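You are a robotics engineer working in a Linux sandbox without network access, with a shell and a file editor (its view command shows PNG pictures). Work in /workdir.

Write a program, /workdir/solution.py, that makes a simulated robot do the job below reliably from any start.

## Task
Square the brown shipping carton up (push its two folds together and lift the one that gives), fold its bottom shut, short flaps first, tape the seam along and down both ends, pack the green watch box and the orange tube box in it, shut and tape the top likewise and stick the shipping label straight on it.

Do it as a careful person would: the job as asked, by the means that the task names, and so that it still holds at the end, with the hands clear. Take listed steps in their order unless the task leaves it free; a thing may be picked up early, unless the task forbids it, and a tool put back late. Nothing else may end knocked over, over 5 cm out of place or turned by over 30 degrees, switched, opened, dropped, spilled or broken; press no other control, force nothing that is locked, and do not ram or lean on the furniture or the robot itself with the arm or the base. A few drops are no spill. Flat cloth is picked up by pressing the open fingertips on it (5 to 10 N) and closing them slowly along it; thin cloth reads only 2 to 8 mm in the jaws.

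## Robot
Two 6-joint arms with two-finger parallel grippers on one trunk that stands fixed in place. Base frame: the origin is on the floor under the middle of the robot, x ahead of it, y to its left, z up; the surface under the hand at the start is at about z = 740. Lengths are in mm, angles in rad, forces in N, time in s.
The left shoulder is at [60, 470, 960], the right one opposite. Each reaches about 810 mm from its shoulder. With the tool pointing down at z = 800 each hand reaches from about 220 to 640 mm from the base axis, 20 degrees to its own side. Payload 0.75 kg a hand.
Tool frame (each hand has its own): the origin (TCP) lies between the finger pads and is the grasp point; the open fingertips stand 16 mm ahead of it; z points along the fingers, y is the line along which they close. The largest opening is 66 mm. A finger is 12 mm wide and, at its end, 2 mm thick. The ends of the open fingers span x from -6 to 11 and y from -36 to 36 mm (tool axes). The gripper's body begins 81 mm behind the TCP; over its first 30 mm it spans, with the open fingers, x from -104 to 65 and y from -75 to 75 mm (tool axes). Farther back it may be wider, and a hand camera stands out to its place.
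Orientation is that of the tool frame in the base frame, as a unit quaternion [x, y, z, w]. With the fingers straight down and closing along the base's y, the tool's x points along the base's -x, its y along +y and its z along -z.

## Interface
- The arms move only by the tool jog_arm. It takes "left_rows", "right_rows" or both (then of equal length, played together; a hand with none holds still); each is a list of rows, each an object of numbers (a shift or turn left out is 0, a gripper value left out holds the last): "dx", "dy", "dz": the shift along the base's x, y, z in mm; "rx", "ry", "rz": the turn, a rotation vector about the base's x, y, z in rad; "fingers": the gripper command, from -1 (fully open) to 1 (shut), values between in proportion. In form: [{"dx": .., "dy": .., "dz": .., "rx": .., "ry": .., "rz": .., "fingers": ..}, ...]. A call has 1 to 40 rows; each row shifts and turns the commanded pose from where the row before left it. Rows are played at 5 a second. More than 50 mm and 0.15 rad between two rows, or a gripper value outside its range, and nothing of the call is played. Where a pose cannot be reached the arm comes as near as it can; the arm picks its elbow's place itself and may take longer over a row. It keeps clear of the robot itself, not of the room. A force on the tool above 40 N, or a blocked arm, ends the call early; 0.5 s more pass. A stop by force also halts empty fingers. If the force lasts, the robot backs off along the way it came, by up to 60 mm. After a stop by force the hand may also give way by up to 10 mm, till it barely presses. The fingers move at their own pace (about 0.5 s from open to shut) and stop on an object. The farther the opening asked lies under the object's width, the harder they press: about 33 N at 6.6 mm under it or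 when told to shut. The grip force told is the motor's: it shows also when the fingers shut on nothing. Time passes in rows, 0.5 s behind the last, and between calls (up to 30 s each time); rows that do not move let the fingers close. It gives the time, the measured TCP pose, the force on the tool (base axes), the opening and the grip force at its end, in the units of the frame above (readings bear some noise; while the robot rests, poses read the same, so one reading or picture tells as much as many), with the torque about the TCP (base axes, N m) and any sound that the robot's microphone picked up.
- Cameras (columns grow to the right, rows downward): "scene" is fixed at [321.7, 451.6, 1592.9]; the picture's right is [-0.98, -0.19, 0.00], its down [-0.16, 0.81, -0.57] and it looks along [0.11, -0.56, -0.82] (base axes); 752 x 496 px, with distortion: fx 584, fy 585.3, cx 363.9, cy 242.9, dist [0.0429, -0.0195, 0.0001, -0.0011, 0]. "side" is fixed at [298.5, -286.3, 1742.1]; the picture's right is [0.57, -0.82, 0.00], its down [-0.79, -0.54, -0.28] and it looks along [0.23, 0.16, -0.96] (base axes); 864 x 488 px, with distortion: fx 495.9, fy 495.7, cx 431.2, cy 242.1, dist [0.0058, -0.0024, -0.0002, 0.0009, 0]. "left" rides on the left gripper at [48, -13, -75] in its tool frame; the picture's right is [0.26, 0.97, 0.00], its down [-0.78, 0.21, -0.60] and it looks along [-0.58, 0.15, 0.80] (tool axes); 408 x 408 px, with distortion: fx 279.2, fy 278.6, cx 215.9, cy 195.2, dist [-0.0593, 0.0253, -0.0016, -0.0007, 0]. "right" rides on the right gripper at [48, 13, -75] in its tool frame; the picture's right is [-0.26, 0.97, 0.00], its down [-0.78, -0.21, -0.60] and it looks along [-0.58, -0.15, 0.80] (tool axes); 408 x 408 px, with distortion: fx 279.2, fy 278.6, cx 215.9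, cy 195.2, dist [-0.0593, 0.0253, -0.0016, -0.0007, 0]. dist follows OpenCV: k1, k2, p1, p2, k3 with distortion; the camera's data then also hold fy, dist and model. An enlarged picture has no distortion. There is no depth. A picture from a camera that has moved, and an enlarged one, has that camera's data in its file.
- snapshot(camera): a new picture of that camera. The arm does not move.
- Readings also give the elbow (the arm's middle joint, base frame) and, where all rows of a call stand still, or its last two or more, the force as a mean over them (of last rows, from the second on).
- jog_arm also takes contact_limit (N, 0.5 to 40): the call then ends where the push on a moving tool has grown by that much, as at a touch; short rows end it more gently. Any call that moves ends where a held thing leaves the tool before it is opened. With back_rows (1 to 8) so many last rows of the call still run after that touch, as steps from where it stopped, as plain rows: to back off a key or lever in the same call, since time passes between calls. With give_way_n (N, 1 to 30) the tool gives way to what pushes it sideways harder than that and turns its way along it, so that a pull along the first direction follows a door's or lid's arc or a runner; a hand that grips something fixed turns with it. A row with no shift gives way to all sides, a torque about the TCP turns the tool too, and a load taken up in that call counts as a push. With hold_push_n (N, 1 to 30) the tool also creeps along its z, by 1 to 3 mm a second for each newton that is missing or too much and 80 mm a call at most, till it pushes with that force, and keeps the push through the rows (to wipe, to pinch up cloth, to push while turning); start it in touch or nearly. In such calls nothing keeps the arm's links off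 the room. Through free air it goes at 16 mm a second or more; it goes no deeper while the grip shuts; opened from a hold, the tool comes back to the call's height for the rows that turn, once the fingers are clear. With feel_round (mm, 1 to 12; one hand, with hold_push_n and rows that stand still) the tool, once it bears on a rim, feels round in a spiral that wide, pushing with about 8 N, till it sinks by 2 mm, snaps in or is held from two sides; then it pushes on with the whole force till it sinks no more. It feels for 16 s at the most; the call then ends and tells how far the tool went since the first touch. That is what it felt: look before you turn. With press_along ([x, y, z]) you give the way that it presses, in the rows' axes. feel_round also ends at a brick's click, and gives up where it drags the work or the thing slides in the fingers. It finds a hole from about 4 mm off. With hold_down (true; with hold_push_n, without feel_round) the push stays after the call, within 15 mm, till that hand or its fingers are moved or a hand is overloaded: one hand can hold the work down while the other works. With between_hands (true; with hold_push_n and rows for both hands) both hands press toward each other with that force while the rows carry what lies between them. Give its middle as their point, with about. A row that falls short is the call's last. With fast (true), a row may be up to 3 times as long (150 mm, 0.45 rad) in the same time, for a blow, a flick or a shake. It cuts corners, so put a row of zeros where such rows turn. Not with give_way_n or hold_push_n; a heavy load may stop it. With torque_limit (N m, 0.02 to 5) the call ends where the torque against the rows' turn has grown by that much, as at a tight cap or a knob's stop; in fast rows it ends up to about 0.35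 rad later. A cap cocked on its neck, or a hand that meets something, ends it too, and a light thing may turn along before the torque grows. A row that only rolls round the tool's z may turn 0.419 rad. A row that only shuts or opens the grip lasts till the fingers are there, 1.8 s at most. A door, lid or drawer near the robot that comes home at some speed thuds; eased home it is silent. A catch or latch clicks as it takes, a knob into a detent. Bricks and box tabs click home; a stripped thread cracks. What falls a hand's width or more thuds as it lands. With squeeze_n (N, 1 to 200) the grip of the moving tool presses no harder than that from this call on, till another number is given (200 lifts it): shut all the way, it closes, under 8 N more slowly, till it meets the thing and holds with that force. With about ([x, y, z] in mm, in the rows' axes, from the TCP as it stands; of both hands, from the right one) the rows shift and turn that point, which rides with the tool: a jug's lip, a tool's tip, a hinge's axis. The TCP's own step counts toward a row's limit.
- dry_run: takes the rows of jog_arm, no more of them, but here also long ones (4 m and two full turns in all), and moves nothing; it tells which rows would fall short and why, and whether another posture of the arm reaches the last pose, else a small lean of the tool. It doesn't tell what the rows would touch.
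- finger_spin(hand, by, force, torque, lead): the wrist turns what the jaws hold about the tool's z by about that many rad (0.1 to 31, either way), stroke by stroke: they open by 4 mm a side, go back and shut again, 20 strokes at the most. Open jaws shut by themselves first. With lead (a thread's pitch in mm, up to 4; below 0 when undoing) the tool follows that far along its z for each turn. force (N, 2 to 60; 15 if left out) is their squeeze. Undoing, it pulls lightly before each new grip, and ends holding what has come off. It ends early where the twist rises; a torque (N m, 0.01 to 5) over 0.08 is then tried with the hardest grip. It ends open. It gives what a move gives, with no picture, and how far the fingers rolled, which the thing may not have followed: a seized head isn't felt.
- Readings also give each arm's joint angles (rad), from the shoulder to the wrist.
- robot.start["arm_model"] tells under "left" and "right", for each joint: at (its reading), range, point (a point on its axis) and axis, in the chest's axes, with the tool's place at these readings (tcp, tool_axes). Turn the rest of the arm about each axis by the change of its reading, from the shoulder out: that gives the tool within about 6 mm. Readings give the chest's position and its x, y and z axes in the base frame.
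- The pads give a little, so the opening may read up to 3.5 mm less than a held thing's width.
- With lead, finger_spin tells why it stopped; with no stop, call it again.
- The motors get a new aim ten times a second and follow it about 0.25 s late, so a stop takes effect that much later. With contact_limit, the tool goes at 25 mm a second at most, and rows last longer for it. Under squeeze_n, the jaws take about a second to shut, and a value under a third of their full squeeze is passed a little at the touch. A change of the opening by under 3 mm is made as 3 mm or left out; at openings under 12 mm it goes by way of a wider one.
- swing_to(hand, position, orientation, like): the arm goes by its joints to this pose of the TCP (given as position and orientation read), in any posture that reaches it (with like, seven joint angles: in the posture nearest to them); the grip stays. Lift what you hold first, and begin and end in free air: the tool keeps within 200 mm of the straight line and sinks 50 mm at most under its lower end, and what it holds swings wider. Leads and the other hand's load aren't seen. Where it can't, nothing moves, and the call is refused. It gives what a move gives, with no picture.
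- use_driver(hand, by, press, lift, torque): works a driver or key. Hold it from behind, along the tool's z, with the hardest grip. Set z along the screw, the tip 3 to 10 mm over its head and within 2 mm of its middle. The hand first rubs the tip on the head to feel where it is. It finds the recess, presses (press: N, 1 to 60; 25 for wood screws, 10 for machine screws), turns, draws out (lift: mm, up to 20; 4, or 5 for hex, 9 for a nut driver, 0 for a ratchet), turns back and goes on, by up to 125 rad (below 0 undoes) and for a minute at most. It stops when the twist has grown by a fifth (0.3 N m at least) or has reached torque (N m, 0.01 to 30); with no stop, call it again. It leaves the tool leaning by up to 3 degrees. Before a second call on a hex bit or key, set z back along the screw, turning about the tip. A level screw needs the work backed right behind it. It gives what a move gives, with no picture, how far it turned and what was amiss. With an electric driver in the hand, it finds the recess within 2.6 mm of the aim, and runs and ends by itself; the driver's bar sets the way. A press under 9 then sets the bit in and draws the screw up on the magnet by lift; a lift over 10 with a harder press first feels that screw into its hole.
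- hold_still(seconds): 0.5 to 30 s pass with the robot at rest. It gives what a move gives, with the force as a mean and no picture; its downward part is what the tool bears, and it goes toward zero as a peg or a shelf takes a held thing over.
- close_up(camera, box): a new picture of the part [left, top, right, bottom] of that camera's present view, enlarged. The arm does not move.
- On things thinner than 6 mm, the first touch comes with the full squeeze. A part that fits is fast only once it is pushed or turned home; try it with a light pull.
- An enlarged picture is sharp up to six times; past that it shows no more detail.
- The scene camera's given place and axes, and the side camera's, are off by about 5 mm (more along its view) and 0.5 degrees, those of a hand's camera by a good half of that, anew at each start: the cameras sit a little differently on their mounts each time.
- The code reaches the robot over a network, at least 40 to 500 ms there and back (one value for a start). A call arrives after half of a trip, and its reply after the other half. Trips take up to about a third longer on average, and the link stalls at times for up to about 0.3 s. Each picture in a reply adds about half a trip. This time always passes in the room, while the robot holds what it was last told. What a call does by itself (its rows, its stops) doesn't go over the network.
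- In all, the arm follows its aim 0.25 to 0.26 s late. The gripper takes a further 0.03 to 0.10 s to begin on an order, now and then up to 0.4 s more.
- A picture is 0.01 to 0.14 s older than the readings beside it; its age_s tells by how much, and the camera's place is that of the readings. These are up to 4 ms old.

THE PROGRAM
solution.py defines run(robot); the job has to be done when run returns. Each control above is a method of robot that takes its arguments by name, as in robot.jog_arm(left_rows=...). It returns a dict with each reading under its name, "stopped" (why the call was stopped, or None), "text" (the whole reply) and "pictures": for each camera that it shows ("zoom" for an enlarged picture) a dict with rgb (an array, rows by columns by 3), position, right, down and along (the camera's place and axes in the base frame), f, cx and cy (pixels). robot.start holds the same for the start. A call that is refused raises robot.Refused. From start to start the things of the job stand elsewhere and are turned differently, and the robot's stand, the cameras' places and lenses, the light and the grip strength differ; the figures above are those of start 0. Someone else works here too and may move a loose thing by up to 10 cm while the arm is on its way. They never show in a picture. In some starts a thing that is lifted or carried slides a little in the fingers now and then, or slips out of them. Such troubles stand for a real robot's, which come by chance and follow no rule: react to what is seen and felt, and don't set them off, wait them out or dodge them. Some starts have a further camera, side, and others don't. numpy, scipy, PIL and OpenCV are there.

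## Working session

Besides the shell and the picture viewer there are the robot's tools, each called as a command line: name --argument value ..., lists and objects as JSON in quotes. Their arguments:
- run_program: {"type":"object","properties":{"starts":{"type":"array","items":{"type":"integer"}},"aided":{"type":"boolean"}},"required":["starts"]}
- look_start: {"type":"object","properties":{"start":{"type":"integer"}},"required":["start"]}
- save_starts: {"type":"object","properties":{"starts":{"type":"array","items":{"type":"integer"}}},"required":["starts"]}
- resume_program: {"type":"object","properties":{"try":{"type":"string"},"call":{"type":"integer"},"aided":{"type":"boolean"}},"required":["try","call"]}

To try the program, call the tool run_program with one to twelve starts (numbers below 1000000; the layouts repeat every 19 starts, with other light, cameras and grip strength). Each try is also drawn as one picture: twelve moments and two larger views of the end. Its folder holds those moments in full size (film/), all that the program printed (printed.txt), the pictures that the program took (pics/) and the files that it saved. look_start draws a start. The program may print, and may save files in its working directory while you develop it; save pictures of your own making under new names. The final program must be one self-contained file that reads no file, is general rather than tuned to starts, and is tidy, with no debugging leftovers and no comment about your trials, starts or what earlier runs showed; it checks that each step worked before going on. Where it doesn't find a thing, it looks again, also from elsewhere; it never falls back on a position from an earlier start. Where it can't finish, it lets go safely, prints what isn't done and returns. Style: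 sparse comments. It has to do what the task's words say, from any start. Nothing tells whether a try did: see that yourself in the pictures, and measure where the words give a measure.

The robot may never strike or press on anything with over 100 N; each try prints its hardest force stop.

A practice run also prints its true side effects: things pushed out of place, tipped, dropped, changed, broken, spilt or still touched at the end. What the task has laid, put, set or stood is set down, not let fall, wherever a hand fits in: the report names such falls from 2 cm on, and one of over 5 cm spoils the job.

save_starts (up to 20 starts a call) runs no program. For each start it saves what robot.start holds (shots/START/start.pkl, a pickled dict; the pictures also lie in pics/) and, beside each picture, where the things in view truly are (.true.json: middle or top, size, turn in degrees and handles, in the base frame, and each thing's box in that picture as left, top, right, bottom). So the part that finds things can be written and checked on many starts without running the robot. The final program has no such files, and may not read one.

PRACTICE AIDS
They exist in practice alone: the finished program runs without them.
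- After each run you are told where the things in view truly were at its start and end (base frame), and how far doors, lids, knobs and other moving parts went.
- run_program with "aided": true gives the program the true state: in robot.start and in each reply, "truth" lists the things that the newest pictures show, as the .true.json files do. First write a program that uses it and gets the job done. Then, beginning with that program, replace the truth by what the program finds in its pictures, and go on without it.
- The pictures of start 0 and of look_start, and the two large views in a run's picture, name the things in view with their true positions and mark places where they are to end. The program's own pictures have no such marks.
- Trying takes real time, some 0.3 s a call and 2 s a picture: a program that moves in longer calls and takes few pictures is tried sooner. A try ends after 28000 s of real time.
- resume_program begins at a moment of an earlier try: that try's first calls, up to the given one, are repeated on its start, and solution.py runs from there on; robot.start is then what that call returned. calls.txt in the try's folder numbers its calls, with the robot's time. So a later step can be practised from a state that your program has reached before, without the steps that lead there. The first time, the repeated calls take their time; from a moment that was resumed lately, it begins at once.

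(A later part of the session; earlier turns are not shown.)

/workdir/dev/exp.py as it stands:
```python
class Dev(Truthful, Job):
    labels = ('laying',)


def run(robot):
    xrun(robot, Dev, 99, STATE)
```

```bash
cd /workdir && tail -50 runs/058_start46/log.txt | cut -c1-260
```

```text
squeezed   t=739 L [350 -49 884] [ 1 10  0] R [ 350 -213  885] [ -1 -10   3] op 66.0 bbf=90 btf=1 fbf=90 ftf=1 lbf=90 lw=88 rbf=90 rw=88 [array([412.08, -53.48, 849.  ]), -90.81559658219552, 92]
over       t=744 L [398 -52 870] [-5 14  1] R [ 406 -212  875] [ -1 -10   1] op 66.0 bbf=90 btf=4 fbf=90 ftf=5 lbf=90 lw=88 rbf=90 rw=88 [array([363.1 , -58.64, 804.  ]), -0.8155965821955237, 87]
down       t=746 L [400 -53 860] [-5 14  6] R [ 408 -213  858] [ -2 -14   4] op 66.0 bbf=90 btf=6 fbf=90 ftf=5 lbf=90 lw=88 rbf=90 rw=88 [array([364.09, -56.64, 795.  ]), -0.8155965821955237, 90]
turned     t=748 L [404 -20 852] [ 4 -3 -4] R [ 404 -240  855] [ 3  1 -2] op 66.0 bbf=90 btf=2 fbf=90 ftf=2 lbf=90 lw=88 rbf=90 rw=88 [array([365.08, -54.63, 795.  ]), -0.8155965821955237, 90]
  fit  views 3 clear 0.40 shown 2.8 err [2 1 0] 0 skew 2 [ 0  2  0 -2]
seen       t=766 R [ 122 -228  202] [ 0 -1 -2] op 66.0 [ 366 -132  848] yaw -1 tilt 0 skew -2 [0 2 0 2] [90 90 90 90]
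== 6 open its top t=766 calls 452 cpu 63
  choose left fold room 20.0 (0, -1, 0) [0.92 0.6  1.23 0.59 0.81 0.57]
  choose right fold room 20.0 (0, 1, 0) [ 0.42  0.1   2.    0.92  0.96 -0.08]
  fit? views 2 clear 0.41 shown 1.1 err [1 1 0] 1 skew 2 [ 0  2  0 -2]
fold 0     t=781 L [ 2 55 67] [ 0  1 16] R [  1 -51  67] [ 1  1 17] op 0.0 [ 366 -132  848] yaw -1 tilt 0 skew -2 [0 0 0 2] [90 90 90 90]
fold -12   t=782 L [ 2 72 65] [ 5 -6 11] R [  1 -68  66] [5 4 8] op 0.0 [ 366 -132  848] yaw -1 tilt 0 skew -2 [  0 -14   0 -12] [90 90 90 90]
fold -25   t=784 L [ 2 87 61] [ 3 -3  7] R [  1 -84  61] [3 3 7] op 0.0 [ 366 -132  848] yaw -1 tilt 0 skew -2 [  0 -25   0 -24] [90 90 90 90]
fold -37   t=785 L [ 2 98 55] [ 4 -4  6] R [  2 -98  53] [2 0 8] op 0.0 [ 366 -132  848] yaw -1 tilt 0 skew -2 [  0 -35   0 -37] [90 90 90 90]
fold -50   t=786 L [  3 107  48] [ 4 -7  4] R [   3 -106   45] [-1  0  8] op 0.0 [ 366 -132  848] yaw -0 tilt 0 skew -2 [  0 -43   0 -46] [90 90 90 90]
fold -62   t=788 L [  3 117  36] [ 2 -2  5] R [   3 -116   31] [0 0 6] op 0.0 [ 366 -132  848] yaw -0 tilt 0 skew -2 [  0 -55   0 -59] [90 90 90 90]
fold -75   t=789 L [  3 123  22] [0 0 8] R [   4 -121   16] [1 0 8] op 0.0 [ 366 -132  848] yaw -0 tilt 0 skew -2 [  0 -68   0 -75] [90 90 90 90]
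creased    t=794 L [  3  99 120] [ 0  0 -2] R [  1 -96 125] [ 0  0 -2] op 0.0 [ 365 -131  848] yaw -0 tilt 0 skew -2 [  0 -32   0 -36] [90 90 90 90]
  fit  views 3 clear 0.42 shown 2.5 err [2 0 0] -0 skew 2 [ 0 -4  0  0]
seen       t=799 R [-134  -75  197] [ 0  1 -2] op 66.0 [ 365 -131  848] yaw -0 tilt 0 skew -2 [  0 -32   0 -36] [90 90 90 90]
== 7 pack the green box t=799 calls 475 cpu 65
  match green   [330 149]   -9 views 3 clear 0.59 shown 2.2 like 0.92 err [ 4 -1] -0
  planned ('green', np.float64(-7.0), ('left', array([-13.49,   0.  ,  20.62]), array([-0.41, -0.  , -0.91]), array([ 367.47, -131.03,   -0.  ]), array([ 321., -105.,    0.])))
  match green   [330 149]   -9 views 3 clear 0.57 shown 1.6 like 0.88 err [ 4 -1] -0
gripped    t=824 L [-50 282 -58] [-2  3  2] op 66.0 [ 365 -131  848] yaw -0 tilt 0 skew -2 [  0 -32   0 -36] [90 90 90 90]
       green [-40. 277. -78.] -7.815596582195524 0 orang [ 92. 145. -80.] -175.81559658219552 0 op 54.8 9.7
lifted     t=826 L [-50 283  14] [ 0  0 -5] op 66.0 [ 365 -131  848] yaw -0 tilt 0 skew -2 [  0 -32   0 -36] [90 90 90 90]
       green [-41. 278.  -6.] -7.815596582195524 0 orang [ 92. 145. -80.] -175.81559658219552 0 op 54.8 9.6
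  choose right slide room 20.0 (0, -1) [ 0.25  0.05  2.09  0.79  1.03 -0.16]
  fit? views 3 clear 0.44 shown 1.8 err [1 1 0] -0 skew 2 [ 0 -4  0  0]
  fit  views 3 clear 0.41 shown 2.7 err [2 1 0] 0 skew 2 [0 0 0 0]
seen       t=842 op 66.0 [ 321 -110  848] yaw -0 tilt 0 skew -2 [  0 -32   0 -36] [90 90 90 90]
TROUBLE the green box does not go in
trouble    t=842 op 66.0 [ 321 -110  848] yaw -0 tilt 0 skew -2 [  0 -32   0 -36] [90 90 90 90]
  fit  views 3 clear 0.43 shown 2.9 err [2 2 0] 1 skew 2 [0 0 0 0]
seen       t=852 op 66.0 [ 321 -110  848] yaw -0 tilt 0 skew -2 [  0 -32   0 -36] [90 90 90 90]
TROUBLE the green box does not go in
trouble    t=855 op 66.0 [ 321 -110  848] yaw -0 tilt 0 skew -2 [  0 -32   0 -36] [90 90 90 90]
  fit  views 3 clear 0.44 shown 2.8 err [2 2 0] 1 skew 2 [0 0 0 0]
seen       t=864 R [   1 -257  166] [ 1 -1  1] op 66.0 [ 321 -110  848] yaw -0 tilt 0 skew -2 [  0 -32   0 -36] [90 90 90 90]
TROUBLE the green box does not go in
trouble    t=867 R [   1 -256  166] [0 0 1] op 66.0 [ 321 -110  848] yaw -0 tilt 0 skew -2 [  0 -32   0 -36] [90 90 90 90]
  fit  views 3 clear 0.43 shown 2.9 err [2 2 0] 1 skew 2 [0 0 0 0]
seen       t=880 R [  30 -236  198] [-1  0  1] op 66.0 [ 321 -110  848] yaw -0 tilt 0 skew -2 [  0 -32   0 -36] [90 90 90 90]
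TROUBLE the green box does not go in
trouble    t=883 R [  30 -235  198] [1 0 1] op 66.0 [ 321 -110  848] yaw -0 tilt 0 skew -2 [  0 -32   0 -36] [90 90 90 90]
  fit  views 3 clear 0.45 shown 2.9 err [2 2 0] 1 skew 2 [0 0 0 0]
seen       t=894 op 66.0 [ 321 -110  848] yaw -0 tilt 0 skew -2 [  0 -32   0 -36] [90 90 90 90]
GAVE UP the green box does not go in
trouble    t=894 op 66.0 [ 321 -110  848] yaw -0 tilt 0 skew -2 [  0 -32   0 -36] [90 90 90 90]
```

```bash
cd /workdir && cat src/60_square.py
```

```text
PINCH_AT, PINCH_DEPTH = 25.0, 40.0


def on_raised_flap(pose, x, r, angle):
    return on_table(pose, np.stack(np.broadcast_arrays(x, -53 - r * math.cos(rad(angle)), 10.5 + r * math.sin(rad(angle))), -1))


class Squaring(Surveying):
    def flat_gap(self, poses):
        things = np.concatenate([s for name, s in self.things.items() if name not in ('flat', 'table')] + [TRUNK])
        flats = np.concatenate([block(on_table(pose, 15 * Z), rot_z(pose[2]), (SPAN, 258, 30)) for pose in poses])
        return min(gaps(flats, things).min(), min(pose[0] for pose in poses) - self.edge - 90)

    def drag(self, goal):
        """Open fingertips carry the flat carton along; rubbing round in small circles lets it turn with them."""
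        rig, right, pose = self.rig, self.right, self.poses['flat']
        turn, right.tip = wrap(goal[2] - pose[2]), TIP

        def path(via, end, turn, ts):
            return np.column_stack([np.interp(ts, (0, 0.25, 0.75, 1), c) for c in zip(pose[:2], via, via, end)] + [pose[2] + turn * ts])

        via = (pose + goal)[:2] / 2
        ts = np.linspace(0.12, 0.88, 4 + int(abs(turn) / 0.25))
        via = via + max(grid((-90, 90), (-90, 90), 0, 15)[:, :2], key=lambda d: min(30, self.flat_gap(path(via + d, goal[:2], turn, ts))) - 0.1 * norm(d))
        end, turn = (goal[:2], 1.1 * turn) if abs(turn) < 1.1 else (via, math.copysign(1, turn))
        loops = math.ceil(abs(turn) / 0.3 - 0.2)
        ts = np.linspace(0, 1, 10 * loops + 11)
        circles = np.array([rot_z(2 * math.pi * (loops + 1) * t)[:, 0] for t in ts]) * np.interp(ts, (0, 0.15, 0.9, 1), (0, 22, 22, 0))[:, None] * (loops > 0)
        poses = path(via, end, turn, ts)

        def rub(x, heading):
            way = [with_point(TIP, on_table(p, vec(x, 0, 12)) + c, fork(rot_z(p[2] + rad(heading))[:, 0], 90)) for p, c in zip(poses, circles)]
            return [(way[0][0] + 70 * Z, way[0][1])] + way

        _, way, q = self.choose(right, rub, [(x, h) for x in (0, 40, -40) for h in (90, 0, 180, 270)], self.around(right, ('flat', 'table')), opening=66, enough=12)
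        self.travel(right, q, OPEN)
        self.still_there('flat')
        rig.move({right: [(way[1][0] + 8 * Z, None)]})
        rig.settle(right)
        rig.move({right: way[1:2]}, loads={right: -10 * Z}, rest=2)
        rig.move({right: way[2:]}, step=16)
        rig.move({right: [(right.pose[0] + 5 * Z, None)]}, loads={right: 0 * Z}, step=2)
        self.leave(right, 80 * Z)
        self.lay('flat', poses[-1])
        self.find('flat', right, 1, 430)

    def raising(self, pose, pick):
        """The ways to hold the flat carton down, to lever its flap up and to pinch that."""
        left, right = self.left, self.right
        ex, ey = rot_z(pose[2])[:, :2].T

        def hold(x, pitch, turn):
            return [with_point(vec(6, 0, 16), on_table(pose, vec(x, -20, z)), fork(rot_z(turn) @ ex, pitch)) for z in (60, 10)]

        def lever(pitch):
            return [with_point(vec(0, -33, 16), on_table(pose, vec(48, y, z)), chisel(ey, pitch)) for y, z in ((-138, 60), (-138, 4.5), (-50, 75))]

        yield pick(right, lever, [(48,), (52,)], self.around(right, ('flat', 'table', 'arm')), opening=66, skip=FINGERS, enough=12)
        yield pick(left, hold, [(x, p, t) for x in (-95, -135) for t in (0.2, 0.4, 0, 0.55) for p in (46, 52)], self.around(left, ('flat', 'arm')), opening=66, skip=FINGERS, enough=12)

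    def bring_flat(self):
        """Slides the flat carton to where both hands can work on it."""
        def room(pose, need):
            least = self.flat_gap([pose]) + 5
            for plan in self.raising(pose, self.best) if least > need else ():
                least = min(least, plan[0])
                if least <= need:
                    break
            return least

        for _ in range(9):
            pose = self.poses['flat']
            if room(pose, 4) > 4:
                return
            places = corners(range(425, 501, 15), range(-320, -100, 15), np.radians([-105, -98, -91, -84]))
            best = 0, None
            for place in sorted(places, key=lambda p: norm(p[:2] - pose[:2]) + 100 * abs(wrap(p[2] - pose[2]))):
                least = 99
                for d in ((0, 0, 0), (-8, 0, 0.05), (8, -8, -0.05), (0, 8, 0.05)):
                    least = min(least, room(place + d, best[0] + 0.5)) if least > best[0] + 0.5 else 0
                best = max(best, (least, place), key=lambda b: b[0] - 0.5 * (b[1] is place))
                if best[0] > 7:
                    break
            self.planned(best)
            if best[1] is None:
                break
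            self.drag(best[1])
        raise Trouble('the flat carton could not be brought within reach')

    def planned(self, what):
        pass

    def raise_flap(self):
        """The left hand holds the flat carton down while the right levers the upper long flap up."""
        rig, left, right, pose = self.rig, self.left, self.right, self.poses['flat']
        ex, ey = rot_z(pose[2])[:, :2].T
        left.tip, right.tip = vec(6, 0, 16), vec(0, -33, 16)

        def W(*P):
            return on_table(pose, vec(*P))

        (_, way, q), (_, held, q_held) = self.raising(pose, self.choose)
        self.travel(right, q, OPEN)
        self.travel(left, q_held, OPEN)
        self.still_there('flat')
        R = way[0][1]
        rig.move({left: [(held[1][0] + 10 * Z, None)], right: [way[1]]})
        rig.settle(left, right)
        rig.move({left: [held[1]], right: [with_point(right.tip, W(48, -137, 4.5), R)]}, loads={left: -22 * Z})
        rig.move({right: [with_point(right.tip, W(48, -123, 4.5), R)]}, step=5)
        for a in (6, 14, 24, 36, 48, 60, 72, 84, 90):
            c, s = math.cos(rad(a)), math.sin(rad(a))
            edge, n = W(48, -53 - FLAP * c, 8.7 + FLAP * s), ey * s + Z * c
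            push = min(9, max(right.more(n) @ n, min(1, a / 22) * 6)) * n
            steady = left.more([X, Y], 10) - (push - right.load) * (0.5, 0.5, 0)
            rig.move({right: [with_point(right.tip, edge + R[:, 2] * (8 + a / 12), R)], left: [(None, None)]}, loads={right: push, left: steady}, step=6)
        rig.move({right: [with_point(right.tip, W(48, y, z), R) for y, z in ((-90, 58), (-130, 75))], left: [(None, None)]},
                 loads={right: 0 * Z, left: -15 * Z}, step=12)
        rig.move({left: [(left.pose[0] + 4 * Z, None), held[0], (held[0][0] + 70 * Z - 70 * ex, None)]}, loads={left: 0 * Z})
        self.park(left)

    def see_raised_flap(self):
        pose, scores = self.find('flat', self.right, 1, 400), {}
        for angle in range(0, 80, 2):
            rim = on_raised_flap(pose, np.array([-27, -27, 177, 177]), np.array([25, FLAP, FLAP, 25]), angle)
            E = lines(zip(rim, rim[1:]))
            scores[angle] = sum(((clear - 0.1) * free).mean() for clear, free in (view.contrast(E[:, :3], E[:, 3:]) for view in self.seen))
        return pose, max(scores, key=scores.get)

    def pinch_flap(self, pose, angle):
        rig, right, self.spring = self.rig, self.right, angle
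        right.tip = np.zeros(3)
        before, at = (on_raised_flap(pose, PINCH_AT, r, angle) for r in (101, PINCH_DEPTH))

        def carry(flip, steeper):
            R = chisel(rot_z(pose[2])[:, 1], max(42, angle) + steeper, flip)
            return [(before, R), (at, R), (at + 130 * Z, R)] + self.righting(flip)

        (self.flip, _), _, q = self.choose(right, carry, [(f, s) for s in (0, 7) for f in (1, -1)], self.around(right, ('flat', 'table', 'arm')), -8,
                                           opening=40, skip=FINGERS, enough=4)
        self.travel(right, q, -0.2)
        self.still_there('flat')
        rig.settle(right)
        rig.go(right, at, step=10)
        rig.go(right, grip=SHUT, rest=4)
        self.note('pinched')
        if right.opening < 1:
            raise Trouble('the flap was missed')
        right.take(solids())

    def standing(self):
        x, y, yaw = self.place
        return Carton(vec(x, y, TABLE + FLAP + HEIGHT), rot_z(yaw), 0, (0, 0, 0, -self.spring))

    def righting(self, flip):
        """The hand's poses from holding the carton aloft, its walls hanging, to holding it upright over its place."""
        self.flip = flip
        p0, p1 = vec(370, -110, 1050), self.pinch_pose(self.standing(), self.spring)[0] * (1, 1, 0) + 1050 * Z
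        return [(p0 + t * (p1 - p0) + math.sin(math.pi * t) * vec(-35, -35, 35), rot_z(t * (self.place[2] - math.pi / 2)) @ rot_y(t * rad(168 - 2 * self.spring)) @ chisel(X, self.spring, flip))
                for t in np.linspace(0, 1, 6)]

    def pinched(self, pose, angle, skew):
        """The carton as it hangs from its right long flap, bent outward by angle."""
        model = Carton(np.zeros(3), np.eye(3), skew, (0, 0, 0, -angle))
        p, R = self.pinch_pose(model, angle)
        turn = pose[1] @ R.T
        return model.but(p=pose[0] - turn @ p, R=turn)

    def pinch_pose(self, carton, angle):
        P, normal = carton.on_flap(RIGHT, -angle, PINCH_DEPTH, SHORT / 2 - PINCH_AT, CARD / 2)
        return P, frame(carton.on_flap(RIGHT, -angle, 0, 0, 0)[0] - carton.on_flap(RIGHT, -angle, 1, 0, 0)[0], self.flip * normal)

    def open_walls(self):
        """The carton hangs from its flap; the left hand pushes the short wall round and past square."""
        rig, left, right = self.rig, self.left, self.right
        self.things.pop('flat', None)
        self.poses.pop('flat', None)
        aloft = self.righting(self.flip)[0]
        rig.move({right: [(right.goal[0] + 130 * Z, None), aloft]}, step=20)
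        rig.settle(right)
        hanging = self.pinched(right.pose, self.spring - 14, 0)
        ex, ey, ez = hanging.R.T
        fold = hanging.at(LONG / 2, -SHORT / 2, -14)
        self.carton = self.pinched(right.pose, self.spring - 14, 60)
        left.tip = TIP
        bend = 152

        def at(angle, off=0.0, turn=0.0, flip=1):
            c, s = math.cos(rad(angle)), math.sin(rad(angle))
            normal = s * ex - c * ey
            return with_point(TIP, fold + 105 * (c * ex + s * ey) + (7 + off) * normal, fork(rot_z(turn) @ -Y, 58 - 0.44 * angle, flip)), normal

        def push(turn, flip):
            return [at(20, 50, turn, flip)[0]] + [at(a, 0, turn, flip)[0] for a in (20, 55, 90, bend)]

        option, _, q = self.choose(left, push, [(t, f) for f in (1, -1) for t in (0, 0.25, -0.2)], self.around(left, ('carton',)), opening=0)
        self.travel(left, q, SHUT)
        angles = np.linspace(20, bend, 10)
        rig.move({left: [at(a, 0, *option)[0] for a in angles]}, loads={left: [-at(a)[1] * (0.5 + a / 55) for a in angles]}, step=12, rest=2)
        self.note('bent')
        rig.move({left: [at(a, 0, *option)[0] for a in (130, 110, 90)] + [at(85, 50, *option)[0]]}, loads={left: 0 * Z}, step=15)
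        self.note('released')
        self.carton = self.pinched(right.pose, self.spring - 14, 0)
        self.park(left)

    def stand_up(self):
        rig, right = self.rig, self.right
        self.carton, standing = None, self.standing()
        p, R = self.pinch_pose(standing, self.spring + 12)
        rig.move({right: self.righting(self.flip)[1:]}, turn=0.12)
        rig.settle(right)
        self.note('upright')
        rig.move({right: [(p + 45 * Z, R)]})
        rig.move({right: [(p + 15 * Z, R), self.pinch_pose(standing, self.spring)]}, loads={right: [0 * Z, -5 * Z]}, step=8, turn=0.05, rest=2)
        self.note('down')
        right.let_go()
        rig.move({right: [(right.pose[0], None)]}, loads={right: 0 * Z}, rest=1)
        rig.go(right, grip=-0.2, rest=3)
        rig.shift(right, -75 * right.goal[1][:, 2], step=20)
        self.carton = standing.but(R=rot_z(standing.yaw + 0.08), skew=8)

    def shift_carton(self, place):
        """Takes the standing carton by its right long flap and slides it to place."""
        rig, right, box = self.rig, self.right, self.carton
        right.tip = np.zeros(3)
        goal = box.moved(place)

        def slide(x, flip):
            def pose(carton, r):
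                P, normal = carton.on_flap(RIGHT, box.upper[RIGHT], r, x, CARD / 2)
                return P, frame(carton.on_flap(RIGHT, box.upper[RIGHT], r - 1, x, CARD / 2)[0] - P, flip * normal)
            return [pose(box, 108), pose(box, 48), pose(goal, 48), pose(goal, 108)]

        _, way, q = self.choose(right, slide, [(x, f) for x in (0, -30, 30) for f in (1, -1)], self.around(right, ('carton',)), opening=40)
        self.travel(right, q, -0.2)
        self.carton_still_there()
        rig.move({right: way[1:2]}, step=15)
        rig.go(right, grip=SHUT, rest=4)
        rig.move({right: [(way[2][0] + 2 * Z, way[2][1])]}, step=10, turn=0.07)
        rig.settle(right, within=2)
        rig.go(right, grip=-0.2, rest=3)
        rig.move({right: way[3:]}, step=20)
        self.carton = goal

    def clasp(self, way_for, across):
        """Both hands press their open fingertips on the long walls, lift the carton, carry it along their ways and set it down."""
        rig, left, right = self.rig, self.left, self.right
        ways = {}
        for arm in (left, right):
            arm.tip = TIP
            _, ways[arm], q = self.choose(arm, way_for, [(arm.side,)], self.around(arm, ('carton', 'bulk', 'arm')), opening=66)
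            self.travel(arm, q, OPEN)
        if self.carton:
            self.carton_still_there()
        rig.settle(left, right)

        def part(i, j, squeeze, **options):
            rig.move({arm: way[i:j] for arm, way in ways.items()}, loads={left: -squeeze * across, right: squeeze * across}, **options)

        part(1, 2, 0, step=8)
        part(1, 2, 10, rest=3)
        self.note('squeezed')
        part(2, -2, 10, step=12)
        self.note('over')
        part(-2, -1, 10, step=5, rest=2)
        self.note('down')
        part(-2, -1, 0, rest=3)
        part(-1, None, 0, step=10)

    def carry_carton(self, place):
        box, goal = self.carton, self.carton.moved(place)

        def carry(side):
            return [with_point(TIP, at.at(0, side * (SHORT / 2 + CARD + off), up - 22), fork(-side * at.R[:, 1], 12))
                    for at, up, off in ((box, 0, 32), (box, 0, 1), (box, 8, 1), (goal, 8, 1), (goal, 0, 1), (goal, 0, 32))]

        self.clasp(carry, box.R[:, 1])
        self.carton = goal
        self.park(self.left)

    def bring_carton(self, place, within=8):
        for _ in range(2):
            shut = self.carton.upper[RIGHT] > 30
            if norm((self.carton.pose - place) * (1, 1, 70)) < within + 15 * shut:
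                break
            (self.carry_carton if shut else self.shift_carton)(place)
            self.see_carton(self.right)
            within *= 2

    def choose_place(self):
        """Where the carton is to stand: in reach of both hands and clear of the other things."""
        things, x = np.concatenate([s for name, s in self.things.items() if name not in ('table', 'flat')]), max(self.edge + 114, 370)
        y = max(range(-95, -186, -5), key=lambda y: min(35, gaps(block(vec(x, y, TABLE + 50), np.eye(3), (217, 157, 90)), things)[0]))
        self.place = vec(x, y, 0)

    def square(self):
        if self.carton is None:
            self.choose_place()
            pose, angle = self.see_raised_flap()
            for _ in range(2):
                if angle < 33:
                    self.bring_flat()
                    self.raise_flap()
                    pose, angle = self.see_raised_flap()
            if angle < 27:
                raise Trouble('the flap did not come up')
            self.pinch_flap(pose, angle)
            self.open_walls()
            self.stand_up()
        self.see_carton(self.right)
```

```bash
cd /workdir && cat dev/xjob.py dev/off2.py dev/mk.sh; grep -A22 "== 7" runs/058_start50/log.txt | cut -c1-240; grep -h "planned ('green\|planned ('orange" runs/058*/log.txt | cut -c1-230
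```

```text
class Counting:
    def __init__(self, robot, n=0):
        self.robot, self.n, self.start, self.Refused = robot, n, robot.start, robot.Refused

    def __getattr__(self, name):
        f = getattr(self.robot, name)
        def call(**k):
            self.n += 1
            return f(**k)
        return call


def tblock(t, grow=0):
    return block(vec(*t['centre']), rot_z(rad(t['yaw'])), vec(*t['size']) + grow)


class Truthful:
    def note(self, tag=''):
        c = self.true_carton(False)
        loc = (lambda a: (a.point - c.p) @ c.R) if c else (lambda a: a.point)
        if SIM: return
        print('%-10s t=%.0f' % (tag, self.rig.last['time_s']), *[v for a in (self.left, self.right) if not c or norm(loc(a)) < 330 for v in (a.name[0].upper(), np.round(loc(a)).astype(int), np.round(a.force).astype(int))], 'op %.1f' % self.right.opening,
              *((np.round(c.p).astype(int), 'yaw %.0f tilt %.0f skew %.0f' % (np.degrees(np.arctan2(c.R[1, 0], c.R[0, 0])), np.degrees(np.arccos(c.R[2, 2])), c.skew), np.round(np.nan_to_num(c.upper, nan=999)).astype(int), np.round(np.nan_to_num(c.lower, nan=999)).astype(int)) if c else (angs(), [TR['carton'].get(k) for k in ('centre', 'yaw', 'tilt')])))
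        if tag in ('gripped', 'lifted', 'low', 'set', 'packed') and c:
            print('      ', *[v for n in ('green watch box', 'orange tube box') if n in TR for v in (n[:5], np.round((vec(*TR[n]['centre']) - c.p) @ c.R), TR[n]['yaw'], TR[n]['tilt'])], 'op', self.left.opening, self.rig.last['left_grip_force'])
        if tag in getattr(self, 'labels', ()):
            arm = self.left
            self.rig.zoom('scene', self.carton.at(0, 30, 20), 130)
            t = TR.get('shipping label'); print('      label', t and {k: t[k] for k in ('centre', 'yaw', 'tilt', 'size', 'foot_top_z') if k in t}, t and c and np.round((vec(*t['centre']) - c.p) @ c.R), arm.opening)
        if tag in getattr(self, 'shots', ()):
            self.rig.look('scene')
        if tag in getattr(self, 'zooms', ()):
            for n in self.rig.fixed: self.rig.zoom(n, self.carton.p, 190)
        if self.right.weight[0] and 'handles' in TR.get('red tape gun', {}) and c:
            p, R = self.right.pose; G = R @ GUN_HOLD.T; t = TR['red tape gun']; c0 = vec(*t['centre'])
            turn = np.cross(unit(G @ vec(-93.4, -17, 0)), unit(vec(*t['handles'][0]) - c0)); roller = c0 + rot(turn) @ G @ ROLLER
            print('      roller', np.round((roller - c.p) @ c.R).astype(int), 'off in gun', np.round((roller - p - G @ (ROLLER - GUN_GRIP)) @ G).astype(int), 'turn', np.round(np.degrees(turn @ G), 1), 'T', np.round(self.rig.last['right_torque'], 1))

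    def chosen(self, arm, way_for, best):
        print('  choose', arm.name, getattr(way_for, 'func', way_for).__name__, 'room %.1f' % best[0], tuple(getattr(o, '__name__', o) for o in best[1]), best[3])
        if best[0] < 8:
            things, how = self.asked; q = best[3]; T = things(*best[1]) if callable(things) else things
            for i, pose in enumerate(best[2]):
                q, room = arm.solve(*pose, q); parts = arm_solids(arm, q, np.broadcast_to(how.get('opening'), len(best[2]))[i]); k = how.get('skip', 0)
                g = gaps(parts[k:], T); h = gaps(parts[:-2], TRUNK) - 10; j = gaps(T, parts[k:]).argmin()
                if min(g.min(), h.min(), 150 * room, 150 * (abs(q[4]) - 0.25)) < best[0] + 4 or room < 0:
                    print('     pose', i, pose[0], 'q', q, 'room %.2f' % room, 'part', g.argmin() + k, 'gap %.1f' % g.min(), 'to', T[j, :8].mean(0), 'trunk', h.argmin(), '%.1f' % h.min())

    def choose(self, arm, way_for, options, things, least=2, **how):
        self.asked = things, how
        return super().choose(arm, way_for, options, things, least, **how)

    def true_carton(self, look=True):
        if SIM: return self.carton
        if look:
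            self.rig.look('scene')
        t = lambda n, k: vec(*TR['carton ' + n][k])
        try:
            f, b = vec(*TR['carton']['centre']), t('back wall', 'centre')
            down = unit(t('left wall', 'axis')); ex = unit(t('left wall', 'pivot') - t('back wall', 'pivot'))
        except KeyError:
            return None
        a = lambda n: TR.get('carton ' + n + ' flap', {}).get('now', np.nan)
        bottom, top = ([a(w + ' ' + e) for w in ('left', 'front', 'right', 'back')] for e in ('bottom', 'top'))
        if abs(down[2]) < 0.7: return None
        R = frame(down, np.cross(down, ex)); skew = 90 - ang('left wall')
        if down[2] < 0:
            R = R * (-1, 1, -1); skew = -skew
            bottom, top = [[v[2], v[1], v[0], v[3]] for v in (top, bottom)]
        return Carton((f + b) / 2 + 53 * R[:, 2], R, skew, bottom, top)

    def dump(self, tag, views, **more):
        self.dumps = getattr(self, 'dumps', 0) + 1
        if not SIM: pickle.dump(dict(views=pack_views(views), TR=TR, things=self.things, poses=self.poses, **more), open('d%03d_%s.pkl' % (self.dumps, tag), 'wb'))

    def matched(self, name, views, pose, clear, shown, like):
        t = true_pose(name); sym = 180 if name in GOODS else 360
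        print('  match %-7s' % name, np.round(pose[:2]).astype(int), '%4.0f' % np.degrees(pose[2]), 'views %d clear %.2f shown %.1f like %.2f' % (len(views), clear, shown, like),
              '' if t is None else 'err %s %.0f' % (np.round(pose[:2] - t[:2]).astype(int), (np.degrees(pose[2] - t[2]) + sym / 2) % sym - sym / 2))
        self.dump(name, views, pose=pose)

    def adjust(self, pose, sights):
        pose, mis = super().adjust(pose, sights)
        print('  calib', [n[0] for n, _, _ in sights], np.round(mis, 1).tolist())
        if 'carton left wall' in TR or 'carton' in TR:
            GAUGE[:] = np.zeros(3), 0.0
            TR.update({n: gauged(t) for n, t in RAW.items()}); t = true_flat()
            GAUGE[1] = wrap(pose[2] - t[2]); GAUGE[0] = np.r_[pose[:2] - rot_z(GAUGE[1])[:2, :2] @ t[:2], 0]
            TR.update({n: gauged(t) for n, t in RAW.items()})
            print('  gauge', pose[:2] - t[:2], np.degrees(GAUGE[1]).round(2))
        return pose, mis

    def see_raised_flap(self):
        if SIM:
            self.n_flap = getattr(self, 'n_flap', -44) + 44; return self.poses['flat'], self.n_flap
        pose, a = super().see_raised_flap()
        print('  flap', a, 'true', -TR.get('carton back bottom flap', {}).get('now', 0))
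        self.dump('flap', self.seen, pose=pose)
        return pose, a

    def recover(self, why):
        print('TROUBLE', why); self.note('trouble')
        if SIM: raise why
        return super().recover(why)

    def planned(self, what):
        print('  planned', what)

    def survey(self):
        if not SIM:
            super().survey(); print('  edge', self.edge); return
        self.edge = LAYOUT['edge']; self.floors = dict(green=9, orange=9)
        self.things = {'table': solids(corners((180, 1100), (-900, 900), (300, TABLE)))}
        for n, p in LAYOUT['poses'].items(): self.lay(n, p)
        self.park(self.left); self.park(self.right)

    def still_there(self, name, within=9):
        return self.poses[name] if SIM else super().still_there(name, within)

    def find(self, name, arm, first=0, distance=340):
        if not SIM: return super().find(name, arm, first, distance)
        self.lay(name, self.poses[name])
        if first: self.watch(arm, self.things[name][:, :8].reshape(-1, 3), distance)
        return self.poses[name]

    def carton_still_there(self):
        if not SIM: super().carton_still_there()

    def label_askew(self):
        return 0 if SIM else super().label_askew()

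    def lay_tape(self):
        return super().lay_tape() or SIM

    def see_inside(self, name):
        if SIM: return vec(0, -12, 0)
        spot = super().see_inside(name); print('  inside', name, spot); return spot

    def see_carton(self, arm, bends=True):
        if SIM: return self.watch(arm, self.carton_points(), 400)
        prior, ok = self.carton, True
        try:
            super().see_carton(arm, bends)
        except Trouble:
            if not (CRUTCH and self.true_carton(False)): raise
            ok = False
        c = self.true_carton(False)
        if c:
            c.upper = np.where(np.isnan(c.upper), self.carton.upper, c.upper)
            if not ok or norm((c.pose - self.carton.pose) * (1, 1, 100)) > 7 or abs(c.upper - self.carton.upper).max() > 14 or abs(c.skew - self.carton.skew) > 5:
                print('  VISION FAIL')
                if CRUTCH: self.carton = prior.moved(c.pose).but(skew=c.skew, upper=c.upper)
        self.note('seen')

    def fitted(self, box, clear, shown, arm):
        c = self.true_carton(False)
        print('  fit%s views %d clear %.2f shown %.1f' % (' ' if arm else '?', len(self.seen), clear, shown),
              *(('err', np.round(box.p - c.p).astype(int), '%.0f skew %.0f' % (np.degrees(wrap(box.yaw - c.yaw)), box.skew - c.skew), np.round(np.nan_to_num(box.upper - c.upper)).astype(int)) if c else (box.pose, box.skew, box.upper)))
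        self.dump('carton', self.seen, prior=self.carton.__dict__, true=c and c.__dict__, arm=bool(arm))

    def taped(self, *what):
        print('  TAPE', what)


CRUTCH = False
SIM = NO_SIDE = False


def freeze(v):
    if isinstance(v, Carton): return ('Carton', v.__dict__)
    if isinstance(v, Camera): return ('Camera', {k: x for k, x in v.__dict__.items() if k not in ('rgb', 'given')}, v.rgb.shape)
    if isinstance(v, Arm): return ('Arm', v.name)
    if isinstance(v, tuple) and v and isinstance(v[0], Arm): return None
    return v


def thaw(v, rig):
    if isinstance(v, tuple) and v and isinstance(v[0], str):
        if v[0] == 'Carton': return Carton(**v[1])
        if v[0] == 'Arm': return rig.arms[v[1]]
        if v[0] == 'Camera':
            cam = Camera.__new__(Camera); cam.__dict__.update(v[1]); cam.rgb = np.zeros(v[2], np.uint8); return cam
    return v


def xrun(robot, cls, stages, state=None):
    """Runs the stages, with a checkpoint after each."""
    if NO_SIDE and 'side' in robot.start.get('pictures', {}): del robot.start['pictures']['side']
    robot = Counting(robot)
    job = cls(robot); rig = job.rig; JOBS.append(job)
    done = []
    if state:
        d = pickle.loads(zlib.decompress(state))
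        robot.n, done = d['n'], d['done']
        RAW.update(d['RAW']); GAUGE[:] = d['GAUGE']; TR.update({n: gauged(t) for n, t in RAW.items()})
        for h, a in rig.arms.items():
            a.__dict__.update({k: thaw(v, rig) for k, v in d['arms'][h].items()}); a.read(robot.start) if not SIM else None
        rig.fixed_err = d['fixed_err']; rig.fixed = {n: thaw(c, rig) for n, c in d['fixed'].items()}
        for k, v in d['job'].items(): setattr(job, k, thaw(v, rig))
        if SIM:
            for a in rig.arms.values(): robot.robot.sync(a)
    rig.heard(robot.start)
    for i, (name, step) in enumerate(job.steps()[:stages]):
        if i < len(done): continue
        print('==', i, name, 't=%.0f' % rig.last['time_s'], 'calls', robot.n, 'cpu %.0f' % time.process_time())
        try:
            job.persist(step)
        except Trouble as e:
            print('GAVE UP', e); job.note('trouble')
            if SIM: raise
            return job
        done.append(name)
        plain = {k: freeze(v) for k, v in job.__dict__.items() if k not in ('rig', 'left', 'right', 'shots', 'asked', 'seen')}
        d = dict(n=robot.n, done=done, RAW=RAW, GAUGE=GAUGE, arms={h: {k: freeze(v) for k, v in a.__dict__.items()} for h, a in rig.arms.items()}, fixed_err=rig.fixed_err, job=plain,
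                 fixed={n: freeze(c) for n, c in rig.fixed.items()})
        open('ck%02d.pkl' % i, 'wb').write(zlib.compress(pickle.dumps(d)))
    print('== end t=%.0f' % rig.last['time_s'], 'calls', robot.n, 'cpu %.0f' % time.process_time())
    return job
import json,glob,pickle,sys,os
exec(''.join(open(f).read() for f in sorted(glob.glob('/workdir/src/[0-8]*.py'))))
from PIL import Image
np.set_printoptions(precision=1, suppress=True, linewidth=200)
def rundir(n=None,s=None):
    return sorted(glob.glob('/workdir/runs/'+('' if n is None else '%03d'%n)+'*'+('' if s is None else 'start%d'%s)))[-1]
def loadpic(path):
    d=json.load(open(path[:-4]+'.json')); d['rgb']=np.array(Image.open(path).convert('RGB')); return d
def load(n,k,s=None):
    return Camera(loadpic(sorted(glob.glob(rundir(n,s)+'/pics/%03d_*.png'%k))[0]))
def rect(cam,o,ex,ey,xr,yr,s=3,grid=20,g=0.7):
    xs=np.arange(xr[0],xr[1],1/s); ys=np.arange(yr[1],yr[0],-1/s)
    P=np.asarray(o,float)+xs[None,:,None]*np.asarray(ex,float)+ys[:,None,None]*np.asarray(ey,float)
    uv=cam.project(P).astype(np.float32)
    im=cv2.remap(cam.rgb,uv[...,0],uv[...,1],cv2.INTER_LINEAR)
    im=(255*(im/255.)**g).astype(np.uint8)
    if grid:
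        o2=im.copy()
        for x in range(int(np.ceil(xr[0]/grid)*grid),int(xr[1]),grid):
            c=int((x-xr[0])*s); cv2.line(o2,(c,0),(c,im.shape[0]),(0,255,255),1); cv2.putText(im,str(x),(c+1,10),0,0.33,(0,0,255))
        for y in range(int(np.ceil(yr[0]/grid)*grid),int(yr[1]),grid):
            c=int((yr[1]-y)*s); cv2.line(o2,(0,c),(im.shape[1],c),(0,255,255),1); cv2.putText(im,str(y),(1,c-2),0,0.33,(0,0,255))
        im=cv2.addWeighted(im,0.75,o2,0.25,0)
    return im
def save(im,n='a'): Image.fromarray(im).save('/workdir/v/%s.png'%n)
def tile(ims,cols,W,H=None):
    H=H or int(W*0.66); out=np.zeros((H*((len(ims)+cols-1)//cols),W*cols,3),np.uint8)
    for k,a in enumerate(ims):
        s=min(W/a.shape[1],H/a.shape[0]); a=cv2.resize(a,(int(a.shape[1]*s),int(a.shape[0]*s)),interpolation=cv2.INTER_AREA)
        out[(k//cols)*H:(k//cols)*H+a.shape[0],(k%cols)*W:(k%cols)*W+a.shape[1]]=a
    return out
def outline(im,mask,col=(0,255,255)):
    im=np.ascontiguousarray(im); cv2.drawContours(im,cv2.findContours(mask.astype(np.uint8),cv2.RETR_LIST,cv2.CHAIN_APPROX_NONE)[0],-1,col,1); return im
def start(s): return pickle.load(open('/workdir/shots/%d/start.pkl'%s,'rb'))
def truth(s):
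    T={}
    for f in glob.glob('/workdir/shots/%d/pics/*.true.json'%s):
        for t in json.load(open(f))['things']: T[t['name'].replace('brown shipping ','')]=t
    return T
class Stub:
    def __init__(self,s): self.start=start(s)
def undump(path):
    d=pickle.load(open(path,'rb')); V=[]
    for v in d['views']:
        cam=Camera.__new__(Camera); cam.__dict__.update(v['cam']); cam.rgb=np.ascontiguousarray(cv2.imdecode(v['png'],1)[...,::-1])
        V.append(View(cam,np.unpackbits(v['free'])[:cam.rgb.shape[0]*cam.rgb.shape[1]].reshape(cam.rgb.shape[:2]),v['grey']))
    d['views']=V; return d
def dots(im,cam,P,col=(0,255,255),r=1):
    for u in cam.project(P): cv2.circle(im,(int(round(u[0]*4)),int(round(u[1]*4))),int(4*r),col,-1,cv2.LINE_AA,2)
def crop(im,cam,P,pad=15):
    u=cam.project(P); a=np.maximum(0,u.min(0)-pad).astype(int); b=(u.max(0)+pad).astype(int); c=im[a[1]:b[1],a[0]:b[0]]
    return c if c.size else im
def ckjob(run,s,stage):
    import zlib
    d=pickle.loads(zlib.decompress(open(rundir(run,s)+'/ck%02d.pkl'%stage,'rb').read())); job=Job(Stub(s if s<38 else s%19)); rig=job.rig
    def thaw(v):
        if isinstance(v,tuple) and v and isinstance(v[0],str):
            if v[0]=='Carton': return Carton(**v[1])
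            if v[0]=='Arm': return rig.arms[v[1]]
            if v[0]=='Camera':
                cam=Camera.__new__(Camera); cam.__dict__.update(v[1]); cam.rgb=np.zeros(v[2],np.uint8); return cam
        return v
    for h,a in rig.arms.items(): a.__dict__.update({k:thaw(v) for k,v in d['arms'][h].items()})
    rig.fixed_err=d['fixed_err']; rig.fixed={n:thaw(c) for n,c in d['fixed'].items()}
    for k,v in d['job'].items(): setattr(job,k,thaw(v))
    return job
#!/bin/bash
# mk.sh [run-dir-prefix stage]   (embeds the checkpoint after that stage)
cd /workdir; cat src/[0-8]*.py dev/xlib.py dev/xjob.py > solution.py
python3 - "$@" >> solution.py <<'P'
import sys,glob,pickle,zlib
a=sys.argv[1:]
if len(a)>1:
    d=sorted(glob.glob('/workdir/runs/%s'%a[0]) or glob.glob('/workdir/runs/%s*'%a[0]))[-1]; b=open(d+'/ck%02d.pkl'%int(a[1]),'rb').read()
    print('STATE =',repr(b)); s=pickle.loads(zlib.decompress(b)); sys.stderr.write('resume %s call %d after %s\n'%(d.split('/')[-1],s['n'],s['done'][-1]))
else: print('STATE = None')
P
cat dev/exp.py >> solution.py; python3 -m py_compile solution.py
== 7 pack the green box t=604 calls 352 cpu 42
  match green   [391 144] -154 views 3 clear 0.46 shown 1.8 like 0.84 err [4 1] -1
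  planned ('green', np.float64(0.6), ('left', array([-7.06,  0.  , 21.22]), array([-0.31, -0.  , -0.95]), array([403.69, -97.25,   0.  ]), array([368., -50.,   0.])))
  match green   [392 151] -155 views 2 clear 0.61 shown 0.5 like 0.60 err [5 7] -1
gripped    t=625 L [ -4 246 -68] [-1  3  3] op 65.8 [403 -99 848] yaw 0 tilt 0 skew -0 [  0 -33   0 -36] [93 90 93 90]
       green [-12. 240. -78.] -153.50510370269203 0 orang [101. 373. -80.] 94.49489629730799 0 op 54.8 8.2
lifted     t=628 L [ -6 245   2] [ 1  0 -4] op 65.8 [403 -99 848] yaw 0 tilt 0 skew -0 [  0 -33   0 -36] [93 90 93 90]
       green [-14. 239.  -8.] -154.50510370269203 1 orang [101. 373. -80.] 94.49489629730799 0 op 54.8 8.3
  choose right slide room 20.0 (0, -1) [ 0.34  0.15  1.95  0.69  0.97 -0.08]
  fit? views 3 clear 0.48 shown 1.8 err [1 1 0] -0 skew 0 [0 1 0 0]
  fit  views 3 clear 0.50 shown 3.0 err [1 1 0] -0 skew 0 [0 0 0 0]
seen       t=644 op 66.0 [367 -56 848] yaw 1 tilt 0 skew -0 [  0 -32   0 -36] [93 90 93 90]
TROUBLE the green box does not go in
trouble    t=644 op 66.0 [367 -56 848] yaw 1 tilt 0 skew -0 [  0 -32   0 -36] [93 90 93 90]
  fit  views 3 clear 0.49 shown 2.9 err [1 1 0] -0 skew 0 [0 0 0 0]
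seen       t=652 R [-108  -88  279] [-1  0  0] op 66.0 [367 -56 848] yaw 1 tilt 0 skew -0 [  0 -32   0 -36] [93 90 93 90]
TROUBLE the green box does not go in
trouble    t=655 R [-108  -87  279] [-1 -1  0] op 66.0 [367 -56 848] yaw 1 tilt 0 skew -0 [  0 -32   0 -36] [93 90 93 90]
  fit  views 3 clear 0.49 shown 3.0 err [1 1 0] -0 skew 0 [0 0 0 0]
seen       t=660 op 66.0 [367 -56 848] yaw 1 tilt 0 skew -0 [  0 -32   0 -36] [93 90 93 90]
TROUBLE the green box does not go in
trouble    t=663 op 66.0 [367 -56 848] yaw 1 tilt 0 skew -0 [  0 -32   0 -36] [93 90 93 90]
  fit  views 3 clear 0.50 shown 3.0 err [1 1 0] -0 skew 0 [0 0 0 0]
  planned ('green', np.float64(-1.7), ('left', array([-5.49,  0.  , 20.62]), array([-0.41, -0.  , -0.91]), array([398.62, -95.09,   0.  ]), array([403., -50.,   0.])))
  planned ('orange', 6.5, ('left', array([ 4.94,  0.  , 19.22]), array([-0.31, -0.  , -0.95]), array([400.75, -52.53,   0.01]), array([368., -50.,   0.])))
  planned ('orange', np.float64(9.1), ('left', array([-5.49,  0.  , 18.62]), array([-0.41, -0.  , -0.91]), array([366.97, -52.81,   0.01]), array([366.97, -52.81,   0.01])))
  planned ('green', -99, None)
  planned ('green', 6.5, ('left', array([-7.06,  0.  , 21.22]), array([-0.31, -0.  , -0.95]), array([370.66, -94.44,   0.01]), array([305., -50.,   0.])))
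  planned ('orange', 10.0, ('left', array([-7.06,  0.  , 19.22]), array([-0.31, -0.  , -0.95]), array([301.06, -51.78,   0.01]), array([301.06, -51.78,   0.01])))
  planned ('orange', 10.0, ('left', array([-7.06,  0.  , 19.22]), array([-0.31, -0.  , -0.95]), array([301.34, -51.22,   0.01]), array([301.34, -51.22,   0.01])))
  planned ('green', np.float64(-0.1), ('left', array([-13.49,   0.  ,  20.62]), array([-0.41, -0.  , -0.91]), array([397.75, -94.16,   0.01]), array([366., -70.,   0.])))
  planned ('orange', np.float64(1.8), ('left', array([-5.49,  0.  , 18.62]), array([-0.41, -0.  , -0.91]), array([ 401., -165.,    0.]), array([366., -70.,   0.])))
  planned ('green', 6.5, ('left', array([-7.06,  0.  , 21.22]), array([-0.31, -0.  , -0.95]), array([368.31, -95.09,   0.01]), array([317., -50.,   0.])))
  planned ('orange', 10.0, ('left', array([-7.06,  0.  , 19.22]), array([-0.31, -0.  , -0.95]), array([317.28, -53.38,   0.01]), array([317.28, -53.38,   0.01])))
  planned ('green', 6.5, ('left', array([-7.06,  0.  , 21.22]), array([-0.31, -0.  , -0.95]), array([368.03, -94.16,   0.01]), array([317., -50.,   0.])))
  planned ('orange', 10.0, ('left', array([-7.06,  0.  , 19.22]), array([-0.31, -0.  , -0.95]), array([318.41, -52.44,   0.  ]), array([318.41, -52.44,   0.  ])))
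  planned ('green', np.float64(-7.0), ('left', array([-13.49,   0.  ,  20.62]), array([-0.41, -0.  , -0.91]), array([ 367.47, -131.03,   -0.  ]), array([ 321., -105.,    0.])))
  planned ('green', np.float64(0.6), ('left', array([-7.06,  0.  , 21.22]), array([-0.31, -0.  , -0.95]), array([403.69, -97.25,   0.  ]), array([368., -50.,   0.])))
  planned ('green', 6.5, ('left', array([-7.06,  0.  , 21.22]), array([-0.31, -0.  , -0.95]), array([368.69, -93.5 ,   0.01]), array([321., -50.,   0.])))
  planned ('orange', 3.6, ('left', array([ 4.94,  0.  , 19.22]), array([-0.31, -0.  , -0.95]), array([ 370., -140.,    0.]), array([370., -50.,   0.])))
  planned ('green', np.float64(-2.7), ('left', array([-7.06,  0.  , 21.22]), array([-0.31, -0.  , -0.95]), array([ 398., -140.,    0.]), array([363., -50.,   0.])))
  planned ('orange', 3.3, ('left', array([ 4.94,  0.  , 19.22]), array([-0.31, -0.  , -0.95]), array([398., -95.,   0.]), array([363., -50.,   0.])))
  planned ('orange', 6.5, ('left', array([ 4.94,  0.  , 19.22]), array([-0.31, -0.  , -0.95]), array([396.03, -96.97,   0.01]), array([363., -50.,   0.])))
  planned ('green', np.float64(-0.7), ('left', array([-7.06,  0.  , 21.22]), array([-0.31, -0.  , -0.95]), array([403.62, -94.34,   0.01]), array([373., -50.,   0.])))
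  planned ('orange', np.float64(-1.4), ('left', array([ 4.94,  0.  , 19.22]), array([-0.31, -0.  , -0.95]), array([ 408., -140.,    0.]), array([373., -50.,   0.])))
  planned ('green', np.float64(5.5), ('left', array([-7.06,  0.  , 21.22]), array([-0.31, -0.  , -0.95]), array([369.44, -96.12,   0.01]), array([322., -50.,   0.])))
  planned ('orange', 10.0, ('left', array([-7.06,  0.  , 19.22]), array([-0.31, -0.  , -0.95]), array([321.72, -52.53,  -0.  ]), array([321.72, -52.53,  -0.  ])))
```

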